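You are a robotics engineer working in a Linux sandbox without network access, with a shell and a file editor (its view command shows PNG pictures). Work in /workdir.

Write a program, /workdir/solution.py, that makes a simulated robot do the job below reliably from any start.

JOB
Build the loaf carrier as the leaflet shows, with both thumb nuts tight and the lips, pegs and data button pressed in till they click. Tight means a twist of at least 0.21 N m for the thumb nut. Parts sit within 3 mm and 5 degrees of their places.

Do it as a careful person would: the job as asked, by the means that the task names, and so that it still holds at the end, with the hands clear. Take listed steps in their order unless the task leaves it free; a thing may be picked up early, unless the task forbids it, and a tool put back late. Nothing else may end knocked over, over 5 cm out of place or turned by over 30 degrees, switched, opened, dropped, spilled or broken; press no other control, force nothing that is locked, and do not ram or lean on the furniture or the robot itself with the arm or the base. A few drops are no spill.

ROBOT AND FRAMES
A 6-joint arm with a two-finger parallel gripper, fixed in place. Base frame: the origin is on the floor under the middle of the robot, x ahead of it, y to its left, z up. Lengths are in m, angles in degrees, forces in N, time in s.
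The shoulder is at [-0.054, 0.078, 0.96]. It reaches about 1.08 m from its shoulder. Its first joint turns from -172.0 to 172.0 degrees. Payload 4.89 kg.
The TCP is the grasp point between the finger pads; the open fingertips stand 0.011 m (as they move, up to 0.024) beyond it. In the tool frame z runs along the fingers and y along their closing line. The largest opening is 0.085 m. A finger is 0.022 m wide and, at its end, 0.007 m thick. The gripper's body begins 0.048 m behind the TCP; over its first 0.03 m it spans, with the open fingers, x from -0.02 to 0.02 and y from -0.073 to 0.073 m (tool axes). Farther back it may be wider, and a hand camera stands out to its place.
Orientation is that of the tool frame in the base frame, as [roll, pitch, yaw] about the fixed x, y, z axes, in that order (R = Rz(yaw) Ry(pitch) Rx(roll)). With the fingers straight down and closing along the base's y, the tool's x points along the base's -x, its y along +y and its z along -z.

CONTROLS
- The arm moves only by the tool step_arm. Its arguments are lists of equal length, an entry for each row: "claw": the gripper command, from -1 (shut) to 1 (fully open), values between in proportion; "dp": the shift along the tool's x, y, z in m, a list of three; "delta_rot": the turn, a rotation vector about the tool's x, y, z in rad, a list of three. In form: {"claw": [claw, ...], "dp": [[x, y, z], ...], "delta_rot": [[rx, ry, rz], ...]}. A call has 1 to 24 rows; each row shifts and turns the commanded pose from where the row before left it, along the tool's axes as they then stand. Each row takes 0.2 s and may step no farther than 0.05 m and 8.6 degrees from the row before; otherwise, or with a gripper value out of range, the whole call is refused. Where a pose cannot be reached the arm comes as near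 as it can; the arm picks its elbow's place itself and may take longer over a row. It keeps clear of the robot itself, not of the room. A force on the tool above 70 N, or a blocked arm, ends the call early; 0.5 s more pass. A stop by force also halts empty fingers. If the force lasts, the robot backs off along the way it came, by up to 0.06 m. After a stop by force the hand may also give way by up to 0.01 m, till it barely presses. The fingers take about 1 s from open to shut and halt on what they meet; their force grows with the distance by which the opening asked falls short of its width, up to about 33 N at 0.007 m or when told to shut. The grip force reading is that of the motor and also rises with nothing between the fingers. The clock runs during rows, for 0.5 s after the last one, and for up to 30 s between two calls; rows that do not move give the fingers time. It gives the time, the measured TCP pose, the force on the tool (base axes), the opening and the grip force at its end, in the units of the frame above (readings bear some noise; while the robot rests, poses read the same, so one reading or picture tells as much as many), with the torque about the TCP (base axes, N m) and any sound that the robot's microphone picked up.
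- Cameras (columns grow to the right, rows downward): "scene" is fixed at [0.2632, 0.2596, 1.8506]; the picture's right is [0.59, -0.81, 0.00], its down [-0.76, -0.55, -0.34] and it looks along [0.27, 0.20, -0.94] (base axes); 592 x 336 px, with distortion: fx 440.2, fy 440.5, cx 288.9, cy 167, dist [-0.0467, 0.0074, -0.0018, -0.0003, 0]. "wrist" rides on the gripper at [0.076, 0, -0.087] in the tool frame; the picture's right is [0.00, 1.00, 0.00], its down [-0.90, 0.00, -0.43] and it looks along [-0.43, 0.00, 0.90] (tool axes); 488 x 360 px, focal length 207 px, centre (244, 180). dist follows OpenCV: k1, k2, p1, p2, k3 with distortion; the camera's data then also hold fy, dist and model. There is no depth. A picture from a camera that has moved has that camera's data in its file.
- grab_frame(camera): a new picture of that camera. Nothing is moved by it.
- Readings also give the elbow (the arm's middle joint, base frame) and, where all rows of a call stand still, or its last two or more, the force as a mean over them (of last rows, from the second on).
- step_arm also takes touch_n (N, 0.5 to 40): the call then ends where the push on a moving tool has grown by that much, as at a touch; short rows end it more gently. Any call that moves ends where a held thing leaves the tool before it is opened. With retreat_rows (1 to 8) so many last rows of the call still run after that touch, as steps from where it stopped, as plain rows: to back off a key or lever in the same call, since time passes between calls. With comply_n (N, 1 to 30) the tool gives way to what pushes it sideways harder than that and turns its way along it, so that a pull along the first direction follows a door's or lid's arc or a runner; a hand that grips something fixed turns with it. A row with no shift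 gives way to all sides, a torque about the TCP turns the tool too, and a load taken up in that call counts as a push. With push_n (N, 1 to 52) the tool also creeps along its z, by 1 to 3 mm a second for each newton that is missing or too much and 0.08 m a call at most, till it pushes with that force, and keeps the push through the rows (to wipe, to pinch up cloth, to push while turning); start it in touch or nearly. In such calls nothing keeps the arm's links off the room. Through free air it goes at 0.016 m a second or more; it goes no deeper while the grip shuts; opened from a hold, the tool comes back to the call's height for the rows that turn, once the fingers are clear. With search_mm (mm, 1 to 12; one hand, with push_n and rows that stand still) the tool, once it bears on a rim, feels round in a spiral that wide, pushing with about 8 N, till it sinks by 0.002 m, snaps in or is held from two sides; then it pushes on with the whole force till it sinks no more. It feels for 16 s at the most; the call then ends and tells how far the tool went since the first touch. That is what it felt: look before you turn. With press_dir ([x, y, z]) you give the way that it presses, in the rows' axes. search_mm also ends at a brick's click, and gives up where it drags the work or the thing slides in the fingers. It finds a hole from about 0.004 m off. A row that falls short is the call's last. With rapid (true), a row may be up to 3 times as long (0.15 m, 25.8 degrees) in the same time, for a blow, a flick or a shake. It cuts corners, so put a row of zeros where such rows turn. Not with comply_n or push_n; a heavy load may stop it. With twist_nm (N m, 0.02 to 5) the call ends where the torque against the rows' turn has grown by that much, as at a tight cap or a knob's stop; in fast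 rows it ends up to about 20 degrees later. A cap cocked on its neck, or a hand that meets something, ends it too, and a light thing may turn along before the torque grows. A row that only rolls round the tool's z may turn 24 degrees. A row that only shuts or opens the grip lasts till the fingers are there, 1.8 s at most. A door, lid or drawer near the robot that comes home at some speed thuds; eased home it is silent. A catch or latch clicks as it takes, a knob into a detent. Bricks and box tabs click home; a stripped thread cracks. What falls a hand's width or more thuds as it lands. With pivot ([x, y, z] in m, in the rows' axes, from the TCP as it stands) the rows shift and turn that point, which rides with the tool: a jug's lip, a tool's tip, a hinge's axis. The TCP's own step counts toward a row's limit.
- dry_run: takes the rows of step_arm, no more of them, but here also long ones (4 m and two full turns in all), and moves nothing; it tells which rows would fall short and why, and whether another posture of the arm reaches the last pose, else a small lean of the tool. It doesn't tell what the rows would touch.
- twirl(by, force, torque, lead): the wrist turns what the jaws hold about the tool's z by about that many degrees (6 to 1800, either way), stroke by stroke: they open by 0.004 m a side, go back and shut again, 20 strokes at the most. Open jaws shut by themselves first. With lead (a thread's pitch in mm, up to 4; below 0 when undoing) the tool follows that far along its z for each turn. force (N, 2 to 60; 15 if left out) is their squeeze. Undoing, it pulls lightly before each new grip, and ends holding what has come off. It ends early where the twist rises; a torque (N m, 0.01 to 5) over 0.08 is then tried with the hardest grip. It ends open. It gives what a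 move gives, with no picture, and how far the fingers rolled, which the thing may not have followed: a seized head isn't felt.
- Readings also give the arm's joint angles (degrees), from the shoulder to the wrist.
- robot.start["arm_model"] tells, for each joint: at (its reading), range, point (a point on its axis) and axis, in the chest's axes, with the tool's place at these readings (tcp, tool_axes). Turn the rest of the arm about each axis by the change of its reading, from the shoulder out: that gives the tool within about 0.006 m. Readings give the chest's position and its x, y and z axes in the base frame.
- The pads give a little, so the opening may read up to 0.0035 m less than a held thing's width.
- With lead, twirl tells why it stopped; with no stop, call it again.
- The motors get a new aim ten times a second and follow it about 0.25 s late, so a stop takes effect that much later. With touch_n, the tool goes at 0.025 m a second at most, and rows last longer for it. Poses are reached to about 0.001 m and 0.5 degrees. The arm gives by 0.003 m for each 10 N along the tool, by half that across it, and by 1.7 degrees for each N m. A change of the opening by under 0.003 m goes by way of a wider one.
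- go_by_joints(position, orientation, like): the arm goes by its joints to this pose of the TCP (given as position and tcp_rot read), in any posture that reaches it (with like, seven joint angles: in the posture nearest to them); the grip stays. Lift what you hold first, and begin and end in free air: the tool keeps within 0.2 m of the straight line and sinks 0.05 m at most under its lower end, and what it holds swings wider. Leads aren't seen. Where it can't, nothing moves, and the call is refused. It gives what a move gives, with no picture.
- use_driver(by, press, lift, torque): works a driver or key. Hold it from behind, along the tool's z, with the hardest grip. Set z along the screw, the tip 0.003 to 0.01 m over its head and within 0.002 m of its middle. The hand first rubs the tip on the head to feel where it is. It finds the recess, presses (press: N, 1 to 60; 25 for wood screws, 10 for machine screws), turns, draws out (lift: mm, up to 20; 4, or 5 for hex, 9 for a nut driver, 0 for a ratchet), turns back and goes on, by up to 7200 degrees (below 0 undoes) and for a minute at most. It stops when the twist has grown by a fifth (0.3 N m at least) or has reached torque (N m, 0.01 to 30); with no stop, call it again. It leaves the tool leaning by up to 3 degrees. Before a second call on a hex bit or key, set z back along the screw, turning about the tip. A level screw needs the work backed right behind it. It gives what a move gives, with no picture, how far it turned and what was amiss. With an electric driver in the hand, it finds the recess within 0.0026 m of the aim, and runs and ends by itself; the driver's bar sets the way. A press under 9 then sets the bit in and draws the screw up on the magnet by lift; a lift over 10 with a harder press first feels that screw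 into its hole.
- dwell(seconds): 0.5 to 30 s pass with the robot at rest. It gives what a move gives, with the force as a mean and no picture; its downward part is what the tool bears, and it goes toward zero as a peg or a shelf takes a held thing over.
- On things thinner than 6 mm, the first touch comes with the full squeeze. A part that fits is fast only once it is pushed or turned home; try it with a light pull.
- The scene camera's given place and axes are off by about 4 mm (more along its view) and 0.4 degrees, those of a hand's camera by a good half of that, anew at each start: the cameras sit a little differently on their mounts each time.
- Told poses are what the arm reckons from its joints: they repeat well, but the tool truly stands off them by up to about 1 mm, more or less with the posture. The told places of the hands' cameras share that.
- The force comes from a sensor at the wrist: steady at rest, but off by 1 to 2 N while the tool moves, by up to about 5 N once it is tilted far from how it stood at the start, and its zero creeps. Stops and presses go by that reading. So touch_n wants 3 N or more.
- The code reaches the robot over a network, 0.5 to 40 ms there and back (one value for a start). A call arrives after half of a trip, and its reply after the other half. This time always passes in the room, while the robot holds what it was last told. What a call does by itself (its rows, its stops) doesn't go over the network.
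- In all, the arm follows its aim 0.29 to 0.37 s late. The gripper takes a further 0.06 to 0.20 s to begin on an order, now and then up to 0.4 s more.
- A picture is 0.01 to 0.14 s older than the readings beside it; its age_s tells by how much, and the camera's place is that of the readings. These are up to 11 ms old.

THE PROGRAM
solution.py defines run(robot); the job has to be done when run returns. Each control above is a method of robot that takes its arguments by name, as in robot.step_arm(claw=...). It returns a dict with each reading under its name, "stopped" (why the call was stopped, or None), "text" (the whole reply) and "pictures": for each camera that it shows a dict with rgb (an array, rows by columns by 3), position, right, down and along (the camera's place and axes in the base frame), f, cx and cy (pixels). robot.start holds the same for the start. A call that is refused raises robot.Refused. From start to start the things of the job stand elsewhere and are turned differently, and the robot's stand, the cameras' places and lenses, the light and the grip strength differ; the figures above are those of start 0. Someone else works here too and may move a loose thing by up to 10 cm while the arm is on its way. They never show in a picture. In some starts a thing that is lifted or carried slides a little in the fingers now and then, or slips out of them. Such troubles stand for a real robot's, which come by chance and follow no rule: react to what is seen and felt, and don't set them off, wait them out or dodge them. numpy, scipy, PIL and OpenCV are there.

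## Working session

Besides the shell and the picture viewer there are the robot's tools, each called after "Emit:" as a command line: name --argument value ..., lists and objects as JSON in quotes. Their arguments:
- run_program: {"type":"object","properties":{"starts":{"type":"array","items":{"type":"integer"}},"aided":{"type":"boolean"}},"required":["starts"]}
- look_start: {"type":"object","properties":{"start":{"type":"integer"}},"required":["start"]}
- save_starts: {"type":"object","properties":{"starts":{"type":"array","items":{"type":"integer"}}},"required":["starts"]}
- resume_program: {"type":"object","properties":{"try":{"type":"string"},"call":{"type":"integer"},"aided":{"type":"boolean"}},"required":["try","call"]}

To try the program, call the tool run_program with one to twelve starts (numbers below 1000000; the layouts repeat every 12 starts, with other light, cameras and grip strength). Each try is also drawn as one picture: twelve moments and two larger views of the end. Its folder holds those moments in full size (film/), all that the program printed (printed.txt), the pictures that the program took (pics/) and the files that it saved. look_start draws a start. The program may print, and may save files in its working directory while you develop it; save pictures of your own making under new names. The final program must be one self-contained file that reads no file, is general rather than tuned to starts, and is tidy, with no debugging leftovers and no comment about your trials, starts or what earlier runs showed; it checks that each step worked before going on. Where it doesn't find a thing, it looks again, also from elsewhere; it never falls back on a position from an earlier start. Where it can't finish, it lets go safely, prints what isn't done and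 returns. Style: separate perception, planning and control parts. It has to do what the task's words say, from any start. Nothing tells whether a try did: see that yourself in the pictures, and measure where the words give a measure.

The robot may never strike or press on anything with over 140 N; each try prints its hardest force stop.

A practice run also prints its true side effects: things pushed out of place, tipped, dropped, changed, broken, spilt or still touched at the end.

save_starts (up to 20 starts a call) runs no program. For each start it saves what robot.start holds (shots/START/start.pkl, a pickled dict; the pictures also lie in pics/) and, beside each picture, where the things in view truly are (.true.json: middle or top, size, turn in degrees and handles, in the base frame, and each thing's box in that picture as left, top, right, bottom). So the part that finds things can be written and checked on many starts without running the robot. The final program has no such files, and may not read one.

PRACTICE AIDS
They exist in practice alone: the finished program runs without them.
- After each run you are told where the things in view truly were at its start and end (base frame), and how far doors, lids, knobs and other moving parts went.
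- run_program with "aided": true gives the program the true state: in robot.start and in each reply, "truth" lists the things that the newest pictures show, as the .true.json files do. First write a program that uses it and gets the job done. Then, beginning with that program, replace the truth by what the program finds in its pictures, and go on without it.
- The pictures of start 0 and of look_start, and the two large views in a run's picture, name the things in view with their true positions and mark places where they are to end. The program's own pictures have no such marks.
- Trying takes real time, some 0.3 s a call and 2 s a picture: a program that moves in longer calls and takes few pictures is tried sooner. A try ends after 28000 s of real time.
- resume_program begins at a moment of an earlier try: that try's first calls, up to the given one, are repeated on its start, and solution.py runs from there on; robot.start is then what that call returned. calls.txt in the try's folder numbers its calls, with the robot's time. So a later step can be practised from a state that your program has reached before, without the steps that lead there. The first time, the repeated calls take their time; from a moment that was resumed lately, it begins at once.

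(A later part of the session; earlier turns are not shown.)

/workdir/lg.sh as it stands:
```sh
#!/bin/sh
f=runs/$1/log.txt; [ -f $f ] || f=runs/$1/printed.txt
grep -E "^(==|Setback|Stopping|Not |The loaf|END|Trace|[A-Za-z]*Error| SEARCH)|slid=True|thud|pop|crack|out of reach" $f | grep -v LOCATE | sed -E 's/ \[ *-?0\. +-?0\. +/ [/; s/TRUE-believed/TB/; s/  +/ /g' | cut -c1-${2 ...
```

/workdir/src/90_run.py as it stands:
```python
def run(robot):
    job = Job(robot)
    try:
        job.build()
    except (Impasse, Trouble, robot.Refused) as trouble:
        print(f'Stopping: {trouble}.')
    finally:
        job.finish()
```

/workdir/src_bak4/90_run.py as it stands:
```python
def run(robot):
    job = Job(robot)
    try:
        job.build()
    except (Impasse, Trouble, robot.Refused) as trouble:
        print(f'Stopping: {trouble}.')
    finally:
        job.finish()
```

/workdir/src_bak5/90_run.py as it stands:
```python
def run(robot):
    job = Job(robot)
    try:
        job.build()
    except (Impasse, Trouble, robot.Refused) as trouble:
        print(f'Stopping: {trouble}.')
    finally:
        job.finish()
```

```bash
cd /workdir; grep -h "DROPPED" runs/028_*/log.txt | awk '{print $3}' | sort | uniq -c; for r in 110 112 116; do echo "--- $r"; ./lg.sh 028_start$r 140 | grep -v "CARRY rod.*floor cost 0\.[0-9] " | grep -v "no free way\|could not be taken\|PULL\|a part has slipped" | sed -n '/DROPPED/,$p' | cut -c1-125 | head -n 62; done; cat t31.py
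```

```text
      4 button
      4 divider
      5 end
      3 lip
      6 nut
      4 peg
      3 rail
      6 rod
--- 110
== DROPPED divider [546. 594. 903.] 4 6
== t258 #132 REVIEW [546. 594. 903.]
== t296 #154 CARRY divider [490.2 810.2 756. ] [0.6] m0.80 -> floor cost 0.6 lean 15 open 26
== t330 #171 CARRY divider [521. 655.6 753.1] [88.1 13.5 -8.4] m0.81 -> bench cost 12.2 lean 70 open 85
== t361 #188 CARRY divider [831.2 92. 751. ] [-0.6] m0.74 -> floor cost 0.1 lean 0 open 26
== t389 #204 CARRY end plate [660. 730.3 743.9] [0.2] m0.00 -> floor cost 0.5 lean 25 open 32
== t428 #224 CARRY end plate [660.1 810.1 743.9] [0.3] m0.00 -> floor cost 3.7 lean 55 open 32
 hand slid=True end plate(hand) [80.4 0.1 75.3] [-180. -53.9 -179.9] m0.80 TB [-2.2 0.3 0.1] yaw -89.0 tilt 1
 #254 t485 step_21 [689.8 516.3 896.3] [-179.7, -0.1, -149.3] F[-0.3, -0.2, 0.6] T[0.05, -0.07, 0.02] w31.6 heard=thud
== DROPPED rod [690. 517. 897.] 19 21
== t488 #256 REVIEW [690. 516. 897.]
Setback: the rod meets something too early.
== t524 #275 REVIEW [691. 518. 756.]
 hand slid=True rod(hand) [ -9.5 0.5 132.4] [-179.9 6.2 180. ] m0.70 TB [-1. 0.1 -7.3] yaw -121.0 tilt 1
 hand slid=True rod(hand) [ -4. 0.8 134.7] [-179.8 3.1 180. ] m0.79 TB [ 1.7 -0.8 -5.7] yaw -120.0 tilt 4
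 SEARCH-MM
Setback: the rod does not go in.
== t591 #307 REVIEW [615. 23. 756.]
Setback: the rod has been put down unsteadily.
== t625 #320 REVIEW [886. 55. 710.]
Setback: the rod does not look as expected.
== t646 #331 REVIEW [614. 82. 814.]
== t661 #339 SEARCH
Stopping: skip a rod is nowhere to be seen
== t876 #440 CARRY rail [454.8 425.8 751.9] [0.] m0.95 -> floor cost 0.2 lean 0 open 56
== DROPPED rail [545. 424. 904.] 3 5
== t903 #451 REVIEW [544. 424. 904.]
== t927 #465 CARRY rail [466.3 426.3 751.7] [-0.1] m0.95 -> floor cost 0.2 lean 0 open 56
== t963 #489 CARRY nut [400.2 276.6 739.7] [-2.8] m0.84 -> floor cost 0.0 lean 0 open 48
== DROPPED nut [696. 226. 948.] 14 16
== t981 #499 REVIEW [694. 226. 948.]
== t1030 #523 TIGHTEN nut [695.2 225.8 880.5] [0.8] m0.82
== t1033 #525 CARRY nut [623. -18.4 739.4] [-0.] m0.80 -> floor cost 2.1 lean 0 open 48
== t1062 #541 TIGHTEN nut [690.4 617.8 880.5] [0.7] m0.77
== t1065 #543 CARRY button [556. 281.1 746.9] [0.] m0.86 -> floor cost 0.0 lean 0 open 40
Setback: the button does not look as expected.
== t1070 #545 REVIEW [557. 281. 751.]
== t1115 #567 CARRY button [508.6 253.8 747.3] [ 0. 44.9 -149.9] m0.88 -> floor cost 1.7 lean 15 open 40
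 #575 t1129 step_10 [695.6 423.9 979.1] [179.9, -14.9, -149.4] F[-0.1, -0.5, 0.6] T[0.1, -0.09, -0.01] w43.5 heard=thud
== DROPPED button [697. 424. 979.] 8 10
== t1133 #577 REVIEW [696. 424. 979.]
== t1179 #599 RAKE button [686.6 411.8 763.6] [0.] m0.68 by [-10. 11. 0.] force 12
== t1211 #600 RAKE button [686.6 411.8 763.6] [0.] m0.68 by [-10. 11. 0.] force 12
== t1243 #601 RAKE button [686.6 411.8 763.6] [0.] m0.68 by [-10. 11. 0.] force 12
== t1274 #602 RAKE button [686.6 411.8 763.6] [0.] m0.68 by [-10. 11. 0.] force 12
== t1306 #603 RAKE button [686.6 411.8 763.6] [0.] m0.68 by [-10. 11. 0.] force 12
== t1338 #604 RAKE button [686.6 411.8 763.6] [0.] m0.68 by [-10. 11. 0.] force 12
== t1370 #605 RAKE button [686.6 411.8 763.6] [0.] m0.68 by [-10. 11. 0.] force 12
== t1402 #606 RAKE button [686.6 411.8 763.6] [0.] m0.68 by [-10. 11. 0.] force 12
== t1434 #607 RAKE button [686.6 411.8 763.6] [0.] m0.68 by [-10. 11. 0.] force 12
== t1467 #608 RAKE button [686.6 411.8 763.6] [0.] m0.68 by [-10. 11. 0.] force 12
== t1500 #609 RAKE button [686.6 411.8 763.6] [0.] m0.68 by [-10. 11. 0.] force 12
== t1533 #610 RAKE button [686.6 411.8 763.6] [0.] m0.68 by [-10. 11. 0.] force 12
Stopping: skip the button could not be mounted
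== t1565 #611 CARRY peg [423.2 80.5 747. ] [0.3] m0.78 -> floor cost 0.4 lean 0 open 36
 #620 t1611 step_15 [692.5 487.3 961.3] [-179.9, 0.2, -149.3] F[0.0, -0.1, 0.3] T[0.0, -0.04, 0.02] w40.8 heard=thud
== DROPPED peg [692. 486. 962.] 13 15
== t1614 #622 REVIEW [692. 487. 961.]
== t1660 #645 CARRY peg [652.7 430.1 763.8] [-0.3] m0.79 -> floor cost 5.6 lean 25 open 30
== t1699 #662 CARRY peg [402.5 150.1 747. ] [-0.] m0.79 -> floor cost 0.0 lean 0 open 36
The loaf carrier is built.
END t1738 calls 680
--- 112
== DROPPED lip [642. 498. 841.] 2 4
== t126 #55 REVIEW [641. 498. 840.]
== t148 #69 CARRY lip [633.4 500.2 739.8] [53.9] m0.92 -> floor cost 0.2 lean 0 open 30
== t179 #87 CARRY lip [628.4 616.6 740.3] [78.6] m0.88 -> floor cost 2.8 lean 0 open 24
== t204 #103 CARRY lip [926.2 125.8 739.5] [-90.9] m0.89 -> floor cost 0.1 lean 0 open 30
== t304 #160 CARRY divider [590.6 680.1 755.9] [-0.] m0.77 -> floor cost 0.1 lean 0 open 26
== t329 #176 CARRY divider [590.5 760.4 756. ] [0.4] m0.79 -> floor cost 0.6 lean 15 open 26
== t361 #194 CARRY end plate [760.2 680.2 744. ] [0.1] m0.00 -> floor cost 0.7 lean 35 open 32
== t397 #212 CARRY end plate [760.4 760.1 744. ] [-0.] m0.00 -> plate rack cost 5.0 lean 55 open 32
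== t423 #228 CARRY end plate [607.8 718.8 756. ] [-1.] m0.75 -> floor cost 0.4 lean 7 open 32
== DROPPED rod [ 723. 112. 1042.] 5 7
== t476 #257 REVIEW [ 723. 112. 1041.]
== t501 #271 SEARCH
== t682 #368 CARRY rod [686.7 131.2 761.9] [74.2 90. 0. ] m0.58 -> rod rack cost 8.4 lean 55 open 28
 hand slid=True rod(hand) [73.6 0.2 90.4] [-180. -52.9 -180. ] m0.51 TB [0.8 2. 8.6] yaw -166.0 tilt 90
 hand slid=True rod(hand) [84.4 0.1 72.7] [-180. -65.7 -180. ] m0.46 TB [ 0.9 1.9 -1.5] yaw -161.0 tilt 177 (1.8s)
 SEARCH-MM
 SEARCH-MM
 hand slid=True rod(hand) [72.8 0.1 96.1] [180. -50.2 179.9] m0.37 TB [18.4 -5.3 21.5] yaw -147.0 tilt 125
Setback: the rod has slid in the fingers.
== t758 #393 REVIEW [715. -28. 756.]
 hand slid=True rod(hand) [ 39.1 0.2 111.7] [180. -34.1 180. ] m0.34 TB [ 7.3 -1.4 1. ] yaw -154.0 tilt 141
 hand slid=True rod(hand) [ 10.6 0. 130.1] [179.9 -13. 180. ] m0.71 TB [-5.9 1.6 2.4] yaw -159.0 tilt 157
== t816 #431 REVIEW [1034. 1001. 746.]
== t816 #431 REVIEW [1034. 1001. 746.]
== t816 #431 REVIEW [1034. 1001. 746.]
== t816 #431 REVIEW [1034. 1001. 746.]
== t816 #431 REVIEW [1034. 1001. 746.]
== t816 #431 REVIEW [1034. 1001. 746.]
== t816 #431 REVIEW [1034. 1001. 746.]
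== t816 #431 REVIEW [1034. 1001. 746.]
== t816 #431 REVIEW [1034. 1001. 746.]
== t816 #431 REVIEW [1034. 1001. 746.]
== t816 #431 REVIEW [1034. 1001. 746.]
== t816 #431 REVIEW [1034. 1001. 746.]
== t816 #431 REVIEW [1034. 1001. 746.]
== t816 #431 REVIEW [1034. 1001. 746.]
== t816 #431 REVIEW [1034. 1001. 746.]
Stopping: skip the rod could not be mounted
== t816 #431 CARRY rail [555.3 375.3 751.8] [-0.] m0.95 -> floor cost 0.3 lean 0 open 56
== DROPPED rail [615. 372. 914.] 3 5
== t858 #441 REVIEW [615. 372. 913.]
== t882 #455 CARRY rail [557.2 375.3 751.8] [-0.2] m0.95 -> floor cost 0.3 lean 0 open 56
 SEARCH-MM
== t928 #483 CARRY nut [514.3 208.1 739.3] [-3.4] m0.79 -> floor cost 0.1 lean 0 open 48
== DROPPED nut [794. 171. 962.] 10 12
== t945 #493 REVIEW [794. 171. 962.]
== t989 #515 CARRY nut [820.3 -63.4 739.4] [0.3] m0.83 -> floor cost 0.0 lean 0 open 48
== t1039 #530 TIGHTEN nut [794.5 170.6 880.6] [7.7] m0.74
== t1042 #532 REVIEW [759. 254. 766.]
== t1098 #546 RAKE nut [758.8 254.1 756.3] [3.2] m0.79 by [-20. -2. 0.] force 12
== t1147 #552 REVIEW [759. 254. 766.]
== t1178 #568 REVIEW [740. 253. 766.]
== t1234 #582 RAKE nut [739.7 253.2 756.2] [3.1] m0.81 by [ -8. -13. 0.] force 12
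== t1283 #588 REVIEW [740. 253. 766.]
== t1315 #604 RAKE nut [732.1 240.7 756.7] [1.8] m0.85 by [ 23. -13. 0.] force 0
== t1360 #609 REVIEW [732. 241. 766.]
== t1388 #624 RAKE nut [752.4 226. 756.6] [1.4] m0.84 by [-15. 2. 0.] force 12
== t1432 #629 REVIEW [752. 226. 766.]
== t1465 #645 RAKE nut [740.2 227.9 756.3] [3.6] m0.85 by [-5. 14. 0.] force 12
== t1510 #650 REVIEW [740. 228. 766.]
== t1538 #665 REVIEW [736. 241. 766.]
--- 116
== DROPPED nut [796. 247. 790.] 17 19
== t499 #199 REVIEW [797. 248. 790.]
== t531 #216 CARRY lip [518.1 366.2 739.5] [21.5] m0.88 -> floor cost 0.3 lean 0 open 30
== t606 #260 CARRY divider [489.2 779.8 755.9] [-0.3] m0.78 -> floor cost 0.1 lean 0 open 26
 hand slid=True divider(hand) [-0.7 -0.1 79.5] [180. 0.5 180. ] m0.80 TB [0.6 0.2 1.1] yaw -90.0 tilt 0
== t633 #276 CARRY divider [488.7 859.6 755.9] [0.4] m0.77 -> floor cost 1.1 lean 45 open 26
 SEARCH-MM
== t668 #296 CARRY end plate [658.8 779.9 743.9] [0.3] m0.00 -> floor cost 0.9 lean 45 open 32
== DROPPED end plate [ 637. 276. 1019.] 19 21
== t688 #306 REVIEW [ 637. 276. 1018.]
== t756 #337 SEARCH
== t852 #379 CARRY end plate [658.6 859.6 743.9] [0.4] m0.00 -> plate rack cost 8.6 lean 55 open 48
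 hand slid=True end plate(hand) [77.7 -0. 68.1] [-180. -57. 180.] m0.69 TB [2.4 0.9 0. ] yaw -69.0 tilt 4
== t891 #388 REVIEW [493. 820. 893.]
== t902 #396 SEARCH
== t1036 #437 CARRY end plate [593. 318.9 792.3] [-112. -8.2 78.6] m0.89 -> bench cost 7.6 lean 90 open 85
 #446 t1087 step_24 [855. -24.4 989.6] [-178.7, -65.2, -91.4] F[1.4, 0.3, 4.5] T[0.42, 0.04, -0.21] w0.0 stopped in row 22: t
== t1088 #447 REVIEW [855. -24. 990.]
== t1105 #456 CARRY end plate [887.3 -80.4 746.8] [-90. 0. 71.] m0.93 -> bench cost 8.4 lean 90 open 85
 hand slid=True end plate(hand) [-42.3 -38.1 35.4] [ 90. -24. -180.] m0.88 TB [ 0.5 -0.1 2. ] yaw 90.0 tilt 90 (2.3s)
== t1140 #472 CARRY end plate [893.6 -31.1 805.9] [ 75.7 90. -103.9] m0.79 -> floor cost 0.9 lean 35 open 32
 SEARCH-MM
== t1199 #497 REVIEW [930. 644. 772.]
== t1220 #504 REVIEW [932. 640. 766.]
== t1247 #512 REVIEW [931. 641. 766.]
== t1276 #520 REVIEW [931. 640. 766.]
== t1301 #526 REVIEW [932. 640. 766.]
== t1328 #534 REVIEW [931. 639. 766.]
== t1356 #542 REVIEW [931. 639. 766.]
== t1382 #548 REVIEW [932. 637. 766.]
Stopping: skip the end plate could not be mounted
Not mounted and fast: 1 x end plate, 6 x rod, 1 x rail, 2 x nut, 1 x button, 2 x peg.
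END t1434 calls 557
# raw pictures: t31.py run:call ...
from rp import *
ims=[]; C={}
for spec in sys.argv[1:]:
    name,ns=spec.split(':')
    R=C.setdefault(name,Run(name))
    for n in ns.split(','):
        n=min(k for k in R.pics if k>=int(n)); im=R.view(n).rgb[:,:,::-1].copy(); cv2.putText(im,'%s:%d'%(name[-2:],n),(5,15),0,0.5,(0,255,255),1); ims.append(im)
pack(ims,W=1970)
```

```bash
cd /workdir; python3 t31.py 028_start109:224,226,230,232,234 028_start117:415,417,421,423,425 028_start116:390,392 && echo ok
```

```text
ok
```

View /workdir/v/a.png

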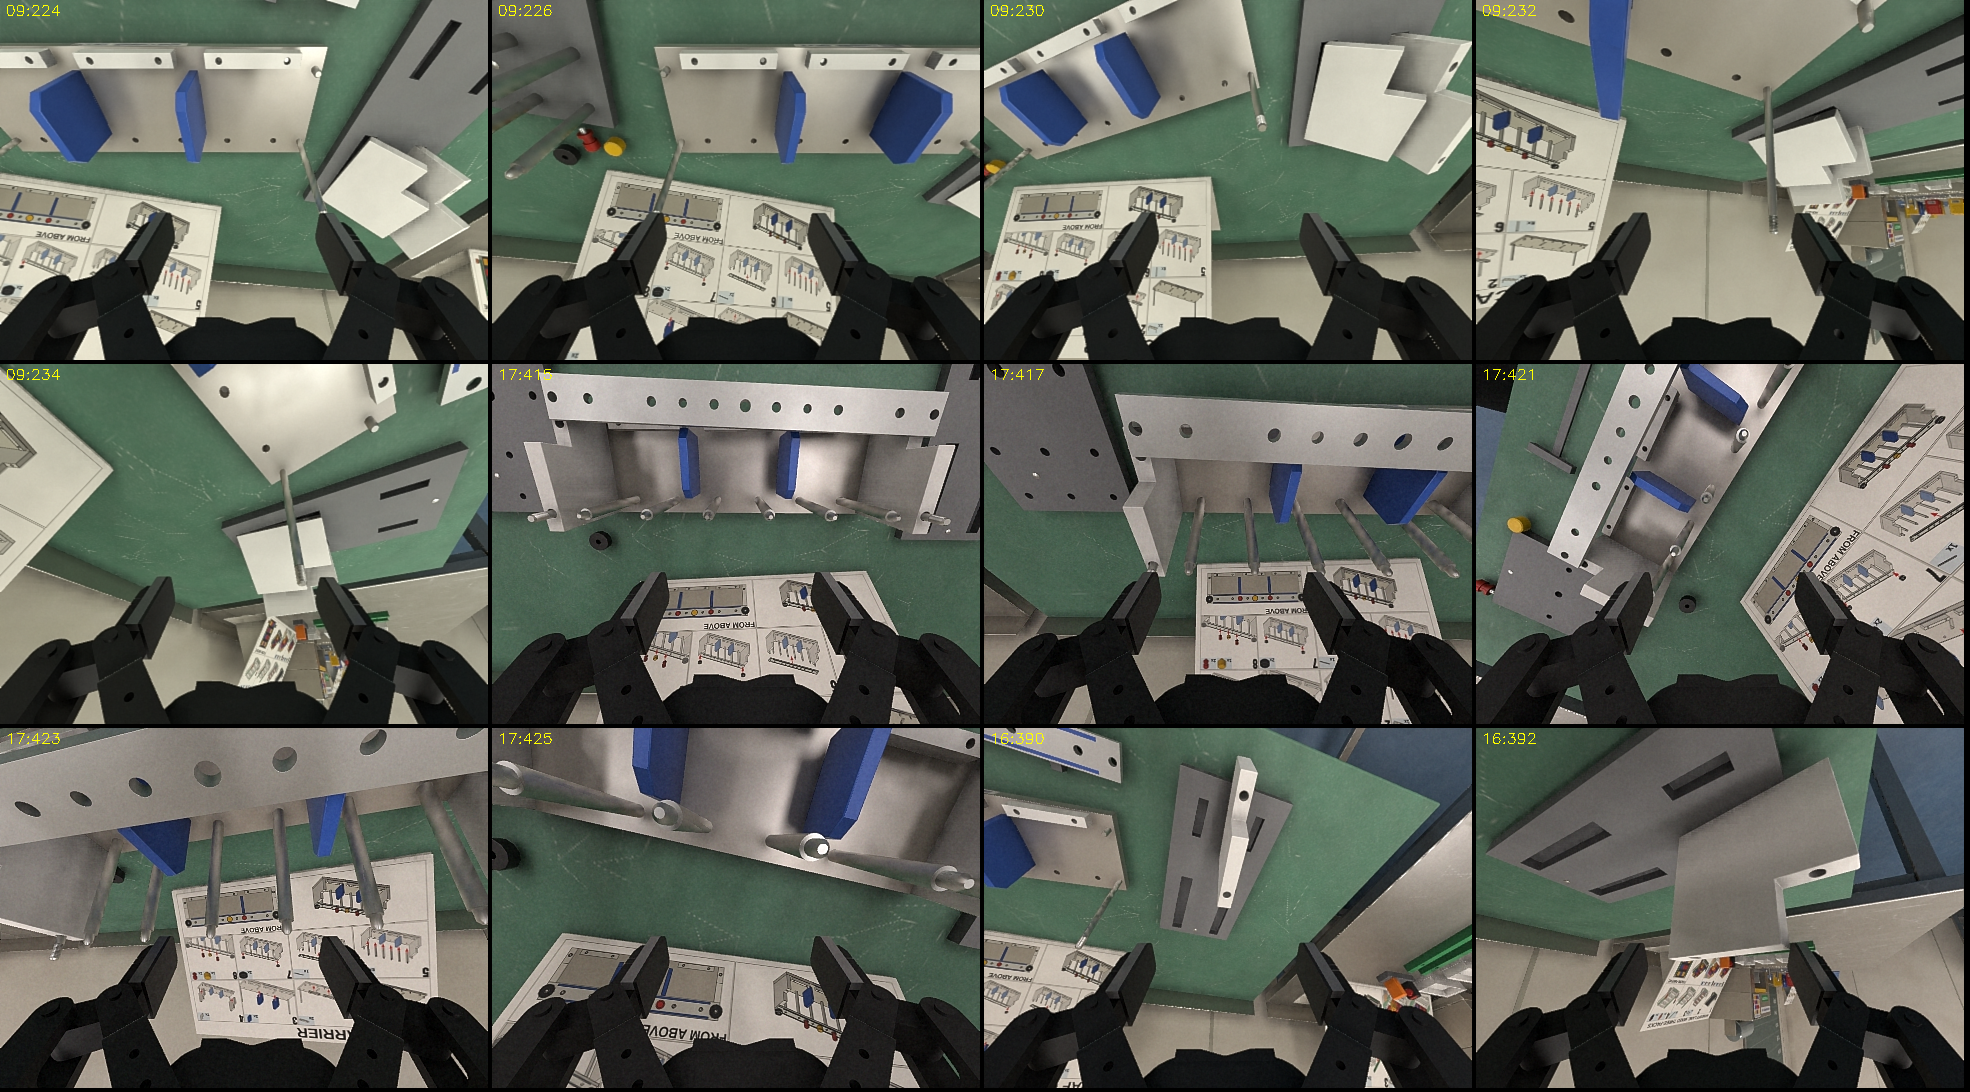

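```bash
cd /workdir; sed -n '/^class Shape/,$p' src/10_geometry.py; grep -n "^def \|^class " src/10_geometry.py | head -40; sed -n '/^class Thing/,/^def fit/p' src/30_fit.py; cat t33.py
```

```text
class Shape:
    """A rigid part: solids for contact and occlusion, edges for fitting it to pictures."""

    SPACING = 0.003

    def __init__(self):
        self.solids = Solids()
        self.points = np.zeros((0, 3))
        self.tangents = np.zeros((0, 3))
        self.inward = np.zeros((0, 3))      # on a hole's rim: the way into the hole
        self.tubes = []

    def _edges(self, points, tangents, inward=0.0):
        self.points = np.vstack([self.points, points])
        self.tangents = np.vstack([self.tangents, np.broadcast_to(tangents, points.shape)])
        self.inward = np.vstack([self.inward, np.broadcast_to(inward, points.shape)])
        return self

    def solid(self, T, half, is_round=False):
        self.solids = Solids.join([self.solids, Solids([T], [half], [is_round])])
        return self

    def block(self, low, high):
        low, high = np.array(low, float), np.array(high, float)
        return self.solid(pose((low + high) / 2), np.abs(high - low) / 2)

    def line(self, a, b, spacing=None):
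        a, b = np.array(a, float), np.array(b, float)
        n = max(2, int(round(np.linalg.norm(b - a) / (spacing or self.SPACING))))
        s = (np.arange(n) + 1.0) / (n + 1)
        return self._edges(a + s[:, None] * (b - a), unit(b - a))

    def loop(self, corners, spacing=None):
        for a, b in zip(corners, np.roll(corners, -1, axis=0)):
            self.line(a, b, spacing)
        return self

    def prism(self, corners, depth, spacing=None):
        corners = np.array(corners, float)
        self.loop(corners, spacing).loop(corners + depth, spacing)
        for c in corners:
            self.line(c, c + depth, spacing)
        return self

    def box(self, low, high, spacing=None):
        (a, b, c), (d, e, f) = low, high
        self.prism([(a, b, c), (d, b, c), (d, e, c), (a, e, c)], (0, 0, f - c), spacing)
        return self.block(low, high)

    def circle(self, x, y, z, r, hole=False):
        n = int(np.clip(2 * np.pi * r / 0.002, 14, 40))
        a = (np.arange(n) + 0.5) * 2 * np.pi / n
        out = np.stack([np.cos(a), np.sin(a), 0 * a], 1)
        return self._edges((x, y, z) + r * out, np.cross(Z, out), -out if hole else 0.0)

    def hole(self, x, y, z, r):
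        return self.circle(x, y, z, r, hole=True)

    def cylinder(self, x, y, z0, z1, r, rims=(True, True)):
        for z, shown in zip((z0, z1), rims):
            if shown:
                self.circle(x, y, z, r)
        self.tubes.append((x, y, z0, z1, r))
        return self.solid(pose((x, y, (z0 + z1) / 2)), (r, r, (z1 - z0) / 2), True)

    def add(self, other, T):
        """Takes in another shape that stands upright at T."""
        self.solids = Solids.join([self.solids, other.solids.moved(T)])
        self.tubes += [(*apply(T, (x, y, z0)), z1 + T[2, 3], r) for x, y, z0, z1, r in other.tubes]
        R = T[:3, :3].T
        return self._edges(apply(T, other.points), other.tangents @ R, other.inward @ R)

    @cached_property
    def skin(self):
        return self.solids.skin(0.005)

    @cached_property
    def middle(self):
        return np.mean(self.extent(np.eye(3)), axis=0)

    def extent(self, R):
        """The lowest and highest coordinates of the shape, turned by R."""
        points = self.skin @ R.T
        return points.min(axis=0), points.max(axis=0)

    def outline(self, eye):
        """Edge points, tangents and hole directions as seen from an eye in the part's frame."""
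        points, tangents, inward = [self.points], [self.tangents], [self.inward]
        for x, y, z0, z1, r in self.tubes:
            away = eye[:2] - (x, y)
            far = np.linalg.norm(away)
            if far < 1.5 * r:
                continue
            n = max(2, int(round((z1 - z0) / self.SPACING)))
            heights = z0 + (z1 - z0) * (np.arange(n) + 1.0) / (n + 1)
            for side in (-1, 1):
                a = np.arctan2(away[1], away[0]) + side * np.arccos(r / far)
                points.append(np.stack([np.full(n, x + r * np.cos(a)),
                                        np.full(n, y + r * np.sin(a)), heights], 1))
                tangents.append(np.tile(Z, (n, 1)))
                inward.append(np.zeros((n, 3)))
        return np.vstack(points), np.vstack(tangents), np.vstack(inward)


8:def unit(v):
13:def turn(axis, degrees):
17:def pose(p=(0, 0, 0), R=None):
25:def inverse(T):
29:def apply(T, points):
33:def shifted(T, by):
37:def turned(T, axis, degrees, about=None):
44:def angle_between(a, b):
48:def rotation_between(a, b):
56:def gap(A, B):
62:def blend(A, B, s):
68:def heading(v):
72:def tilt(T):
76:def pointing(axis):
81:def wrap(degrees, period=360.0):
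85:class Solids:
172:class Shape:
class Thing:
    """A thing in the room. While it is held, `grip` is its pose in the tool frame."""

    def __init__(self, kind, T, shape=None):
        self.kind, self.T, self.shape = kind, T, shape or SHAPES[kind]
        self.grip = None
        self.place = None           # its pose on the floor, once it is mounted
        self.fast = False           # clicked in or screwed tight, if it needs to be
        self.match = 0.0            # how well the pictures agreed with it the last time
        self.doubt = 0.4            # a poorer match than this calls for a closer look
        self.focus = None           # solids near which its edges count most
        self.failed = set()         # the holds that have not worked on it where it lies
        self.strokes = 0            # how often a fingertip has been drawn over it

    @property
    def p(self):
        return self.T[:3, 3]

    @property
    def middle(self):
        return apply(self.T, self.shape.middle)

    def pose_in(self, view):
        return self.T if self.grip is None else view.tool @ self.grip

    def solids(self, view=None):
        return self.shape.solids.moved(self.T if view is None else self.pose_in(view))


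class Mount:
    """How the hand's camera truly sits, relative to its told pose."""

    def __init__(self):
        self.error = np.eye(4)


class View:
    """One picture of the hand's camera with the tool's pose and opening."""

    def __init__(self, picture, tool, opening, mount):
        axes = np.stack([picture[k] for k in ('right', 'down', 'along')], 1)
        self.told = pose(picture['position'], Rotation.from_matrix(axes).as_matrix())
        self.tool, self.opening, self.mount = tool, round(float(opening), 4), mount
        self.f, self.centre = picture['f'], np.array([picture['cx'], picture['cy']]) - PIXEL_ORIGIN
        self.rgb = np.ascontiguousarray(picture['rgb'][:, :, :3])
        self.size = np.array(self.rgb.shape[1::-1])
        self._slopes = self._hand = self.colours = None

    @property
    def camera(self):
        return self.told @ self.mount.error

    @property
    def eye(self):
        return self.camera[:3, 3]

    def project(self, points):
        """Pixel coordinates and depth."""
        q = apply(inverse(self.camera), points)
        depth = np.maximum(q[..., 2], 1e-3)
        return self.centre + self.f * q[..., :2] / depth[..., None], q[..., 2]

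    def rays(self, pixels):
        xy = (np.asarray(pixels, float) - self.centre) / self.f
        return np.concatenate([xy, np.ones_like(xy[..., :1])], -1) @ self.camera[:3, :3].T

    def on_level(self, pixels, z):
        d = self.rays(pixels)
        return self.eye + d * ((z - self.eye[2]) / np.minimum(d[..., 2], -1e-3))[..., None]

    def inside(self, pixels, depth, border=4):
        return (depth > 0.02) & ((pixels > border) & (pixels < self.size - 1 - border)).all(axis=-1)

    def hand(self, with_palm=True):
        """The hand's solids in the base frame."""
        return Solids.join([finger_solids(self.opening)] + [PALM] * with_palm).moved(self.tool)

    def hand_mask(self):
        """The pixels that the hand covers, with a rim."""
        if self._hand is None:
            self._hand = self.cover(self.hand().grown(0.002))
        return self._hand

    def cover(self, solids):
        """The pixels that some solids cover."""
        mask = np.zeros(self.rgb.shape[:2], np.uint8)
        a = np.arange(12) * np.pi / 6
        ring = np.stack([np.cos(a), np.sin(a)], 1)
        drum = np.array([(x, y, z) for x, y in ring for z in (-1, 1)])
        cube = np.array(list(itertools.product((-1, 1), repeat=3)))
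        to_camera = inverse(self.camera)
        for T, half, is_round in zip(solids.frames, solids.halves, solids.rounds):
            q = apply(to_camera @ T, half * (drum if is_round else cube))
            front, behind = q[q[:, 2] > 0.01], q[q[:, 2] <= 0.01, None]
            if len(front):
                cut = front + (behind - front) * (front[:, 2:] - 0.01) / (front - behind)[..., 2:]
                q = np.vstack([front, cut.reshape(-1, 3)])
                pixels = self.centre + self.f * q[:, :2] / q[:, 2:]
                cv2.fillConvexPoly(mask, cv2.convexHull(np.round(pixels * 4).astype(np.int32)), 1,
                                   shift=2)
        return mask > 0

    def slopes(self, pixels, normals):
        """The colour's slope across and along edges with the given normals."""
        if self._slopes is None:
            image = self.rgb.astype(np.float32)
            self._slopes = [ndimage.gaussian_filter(image, (0.8, 0.8, 0), order=order)
                            for order in ((0, 1, 0), (1, 0, 0))]
        gx, gy = (sample(g, pixels, cv2.INTER_CUBIC) for g in self._slopes)
        nx, ny = normals[..., :1], normals[..., 1:]
        return gx * nx + gy * ny, gy * nx - gx * ny


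PIXEL_ORIGIN = 0.5


def sample(image, pixels, method=cv2.INTER_LINEAR):
    shape = pixels.shape[:-1]
    flat = pixels.reshape(-1, 2).astype(np.float32)
    count = len(flat)
    flat = np.concatenate([flat, np.zeros((-count % 256 or (0 if count else 256), 2), np.float32)])
    out = cv2.remap(image, flat.reshape(-1, 256, 2), None, method)
    return out.reshape((-1,) + image.shape[2:])[:count].reshape(shape + image.shape[2:])


class Edges:
    """The edge points of one thing that one view should show."""

    def __init__(self, thing, view, others):
        self.thing, self.view = thing, view
        T, eye = thing.pose_in(view), view.eye
        local, tangents, inward = thing.shape.outline(apply(inverse(T), eye))
        points = apply(T, local)
        pixels, depth = view.project(points)
        keep = np.flatnonzero(view.inside(pixels, depth))
        if len(keep) and thing.shape is not PADS:
            nearer = points[keep] + 0.0012 * unit(eye - points[keep])
            blockers = [thing.solids(view).grown(-0.0002)]
            blockers += [o.solids(view).grown(0.0003) for o in others if o is not thing]
            blockers.append(view.hand(with_palm=thing.grip is None).grown(0.0012))
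            keep = keep[~Solids.join(blockers).hide(eye, nearer)]
        points, pixels = points[keep], pixels[keep]
        along = view.project(points + 1e-4 * tangents[keep] @ T[:3, :3].T)[0] - pixels
        self.normals = unit(along)[:, ::-1] * (1, -1)
        into = view.project(points + 1e-4 * inward[keep] @ T[:3, :3].T)[0] - pixels
        self.dark_side = np.sign((into * self.normals).sum(axis=1)) * inward[keep].any(axis=1)
        self.local, self.pixels = local[keep], pixels
        self.weight = self._distinctness(pixels)
        if thing.focus is not None:
            self.weight *= 3 / (1 + (np.maximum(thing.focus.distance(points), 0) / 0.035) ** 2)
        if thing.grip is not None and thing.shape is not PADS:
            self.weight *= 0.4 + 1.6 * self.normals[:, 1] ** 2      # a slide moves the cross edges

    def _distinctness(self, pixels):
        """Edges with a parallel one close beside them blur together and count little."""
        weight = np.ones(len(pixels))
        if len(pixels) > 1:
            i, j = cKDTree(pixels).query_pairs(5.0, output_type='ndarray').T
            across = np.abs(((pixels[i] - pixels[j]) * self.normals[i]).sum(axis=1))
            parallel = np.abs((self.normals[i] * self.normals[j]).sum(axis=1)) > 0.97
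            close = parallel & (across > 0.5) & (across < 2.8)
            close &= (self.dark_side[i] == 0) | (self.dark_side[j] == 0)
            weight[i[close]] = weight[j[close]] = 0.15
        return weight

    def __len__(self):
        return len(self.local)

    def strength(self, pixels):
        """Edge strength at pixels (..., point, 2), zero where the edge runs another way."""
        across, along = self.view.slopes(pixels, self.normals)
        size = np.sqrt((across ** 2).mean(axis=-1))
        wrong = self.dark_side * across.mean(axis=-1) > 0
        return np.where(wrong | (np.sqrt((along ** 2).mean(axis=-1)) > 0.9 * size), 0, size)

    def scores(self, poses):
        """For each pose of the thing, how many of the points lie on edges of the picture."""
        points = self.local @ poses[:, :3, :3].transpose(0, 2, 1) + poses[:, None, :3, 3]
        s = self.strength(self.view.project(points)[0])
        return (np.maximum(s - 0.8, 0) / (s + 2.5)) @ self.weight

    def match(self, radius):
        """Looks along each normal for the picture's edge."""
        pixels = self.view.project(apply(self.thing.pose_in(self.view), self.local))[0]
        steps = np.arange(-radius - 0.5, radius + 0.51, 0.5)
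        s = self.strength(pixels + steps[:, None, None] * self.normals)
        peak = (s[1:-1] >= s[:-2]) & (s[1:-1] > s[2:]) & (s[1:-1] > 1.5)
        merit = peak * np.sqrt(s[1:-1]) * np.exp(-(steps[1:-1, None] / radius) ** 2)
        k, n = merit.argmax(axis=0) + 1, np.arange(len(self))
        a, b, c = s[k - 1, n], s[k, n], s[k + 1, n]
        offset = steps[k] + 0.25 * np.clip((a - c) / np.minimum(a - 2 * b + c, -1e-6), -1, 1)
        self.target = pixels + offset[:, None] * self.normals
        self.found = merit.max(axis=0) > 0
        self.trust = self.found * self.weight * np.minimum(b / 8, 1) ** 2
        self.offset = offset

    def equations(self):
        """Residuals (pixels) and their slopes by the thing's pose and by the camera's."""
        view, T = self.view, self.thing.pose_in(self.view)
        points = apply(T, self.local)
        q = apply(inverse(view.camera), points)
        xy = q[:, :2] / q[:, 2:]
        residual = ((view.centre + view.f * xy - self.target) * self.normals).sum(axis=1)
        d = np.column_stack([self.normals, -(self.normals * xy).sum(axis=1)]) * view.f / q[:, 2:]
        d_local = d @ view.camera[:3, :3].T @ T[:3, :3]
        return (residual, np.hstack([d_local, np.cross(self.local, d_local)]),
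                -np.hstack([d, np.cross(q, d)]))


def nudged(T, step):
    return T @ pose(step[:3], Rotation.from_rotvec(step[3:]).as_matrix())


def difference(T0, T):
    D = inverse(T0) @ T
    return np.r_[D[:3, 3], Rotation.from_matrix(D[:3, :3]).as_rotvec()]


def freedom(shift, angle, axes=None, pivot=(0, 0, 0)):
    """Prior information on a pose: how far (m, degrees) it may move along and about
    some axes through a pivot, both given in the thing's own frame."""
    sigma = np.r_[np.broadcast_to(shift, 3), np.radians(np.broadcast_to(angle, 3))]
    A = np.eye(3) if axes is None else np.asarray(axes).T
    to_axes = np.block([[A, -A @ np.cross(np.eye(3), pivot)], [np.zeros((3, 3)), A]])
    scaled = to_axes / np.maximum(sigma, 1e-6)[:, None]
    return scaled.T @ scaled


def on_bench(thing, shift=0.02, spin=20.0, rise=0.0, tilt=0.0):
    """Prior for a thing that can slide and spin on a level surface."""
    return freedom((shift, shift, rise), (tilt, tilt, spin), axes=thing.T[:3, :3].T,
                   pivot=apply(inverse(thing.T), thing.middle))


EDGE_NOISE = 0.8        # pixels; generous, as neighbouring points err alike


def fit(priors, views, others=(), radii=(5, 3, 2, 1.5), mount=None):
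# replay of reviews after drops: t33.py kind run ...
from rp import *
import time
def reviews(R):
    for i,l in enumerate(R.L):
        if l.startswith('== DROPPED') or 'held thing left' in l:
            kind=next(parse_thing(x).kind for x in R.L[i::-1] if 'CARRY' in x)
            j=next((k for k in range(i,len(R.L)) if R.L[k].startswith(' found') or 'CARRY' in R.L[k]),None)
            if j is None: continue
            ns=[n for n,(li,f,w) in R.pics.items() if i<li<j]
            if ns and R.L[j].startswith(' found'): yield kind,ns,i,j
def setup(R,kind,ns,i,j):
    e=R.eyes(ns[0]); sc=e.scene
    c=parse_thing(next(x for x in R.L[i::-1] if 'CARRY' in x))
    if sc.loose(kind): sc.things.remove(min(sc.loose(kind),key=lambda t:np.linalg.norm(t.p-c.p)))
    if R.name<'023': sc.things[:]=[t for t in sc.things if not(t.kind=='rod' and tilt(t.T)>80)]
    for x in R.L[i:j]:
        if x.startswith(' floor'): sc.set_floor(parse_thing(x[7:]).T)
    return e,[R.view(n) for n in ns]
if __name__=='__main__':
    ims=[]
    for spec in sys.argv[2:]:
        R=Run(spec)
        for kind,ns,i,j in reviews(R):
            if sys.argv[1] not in('all',kind) and not(sys.argv[1]=='other' and kind!='rod'): continue
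            e,V=setup(R,kind,ns,i,j); t0=time.time()
            f=Finder(e.palette,V,e.scene.things); out=f.parts(kind,max(e.scene.missing(kind),1),e.scene.bench)
            print(spec[-2:],ns[0],kind,'%.1fs'%(time.time()-t0),' | '.join('%s t%.0f m%.2f'%((t.middle*1000).round(),tilt(t.T),t.match) for t in out),'   WAS',re.sub(r' +',' ',R.L[j][7:90]))
            v=nearest_views(V,out[0].middle,1)[0] if out else V[-3]
            im=overlay(v,out,e.scene.things,scale=1)
            for a,b in f.left(v).lines: cv2.line(im,tuple(a.astype(int)),tuple(b.astype(int)),(0,0,255),1)
            ims.append(im)
    pack(ims,W=1970)
```

```bash
cd /workdir && wc -l src/*.py && cat build.sh && ls runs | tail -20
```

```text
    13 src/00_head.py
   275 src/10_geometry.py
   250 src/20_parts.py
   322 src/30_fit.py
   491 src/40_find.py
   291 src/45_scene.py
   236 src/50_reach.py
   303 src/60_grasps.py
   224 src/65_strategy.py
   116 src/70_arm.py
   428 src/75_hand.py
   249 src/80_job.py
     8 src/90_run.py
  3206 total
#!/bin/sh
cd /workdir
cat src/[0-8]*.py > core.py
cat src/[0-8]*.py ${1:-src/90_run.py} > solution.py
023_start12
023_start15
023_start16
023_start17
023_start18
023_start19
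023_start22
023_start23
024_start17
025_start17
026_start17
027_start17
028_start101
028_start109
028_start110
028_start112
028_start114
028_start116
028_start117
028_start118
```

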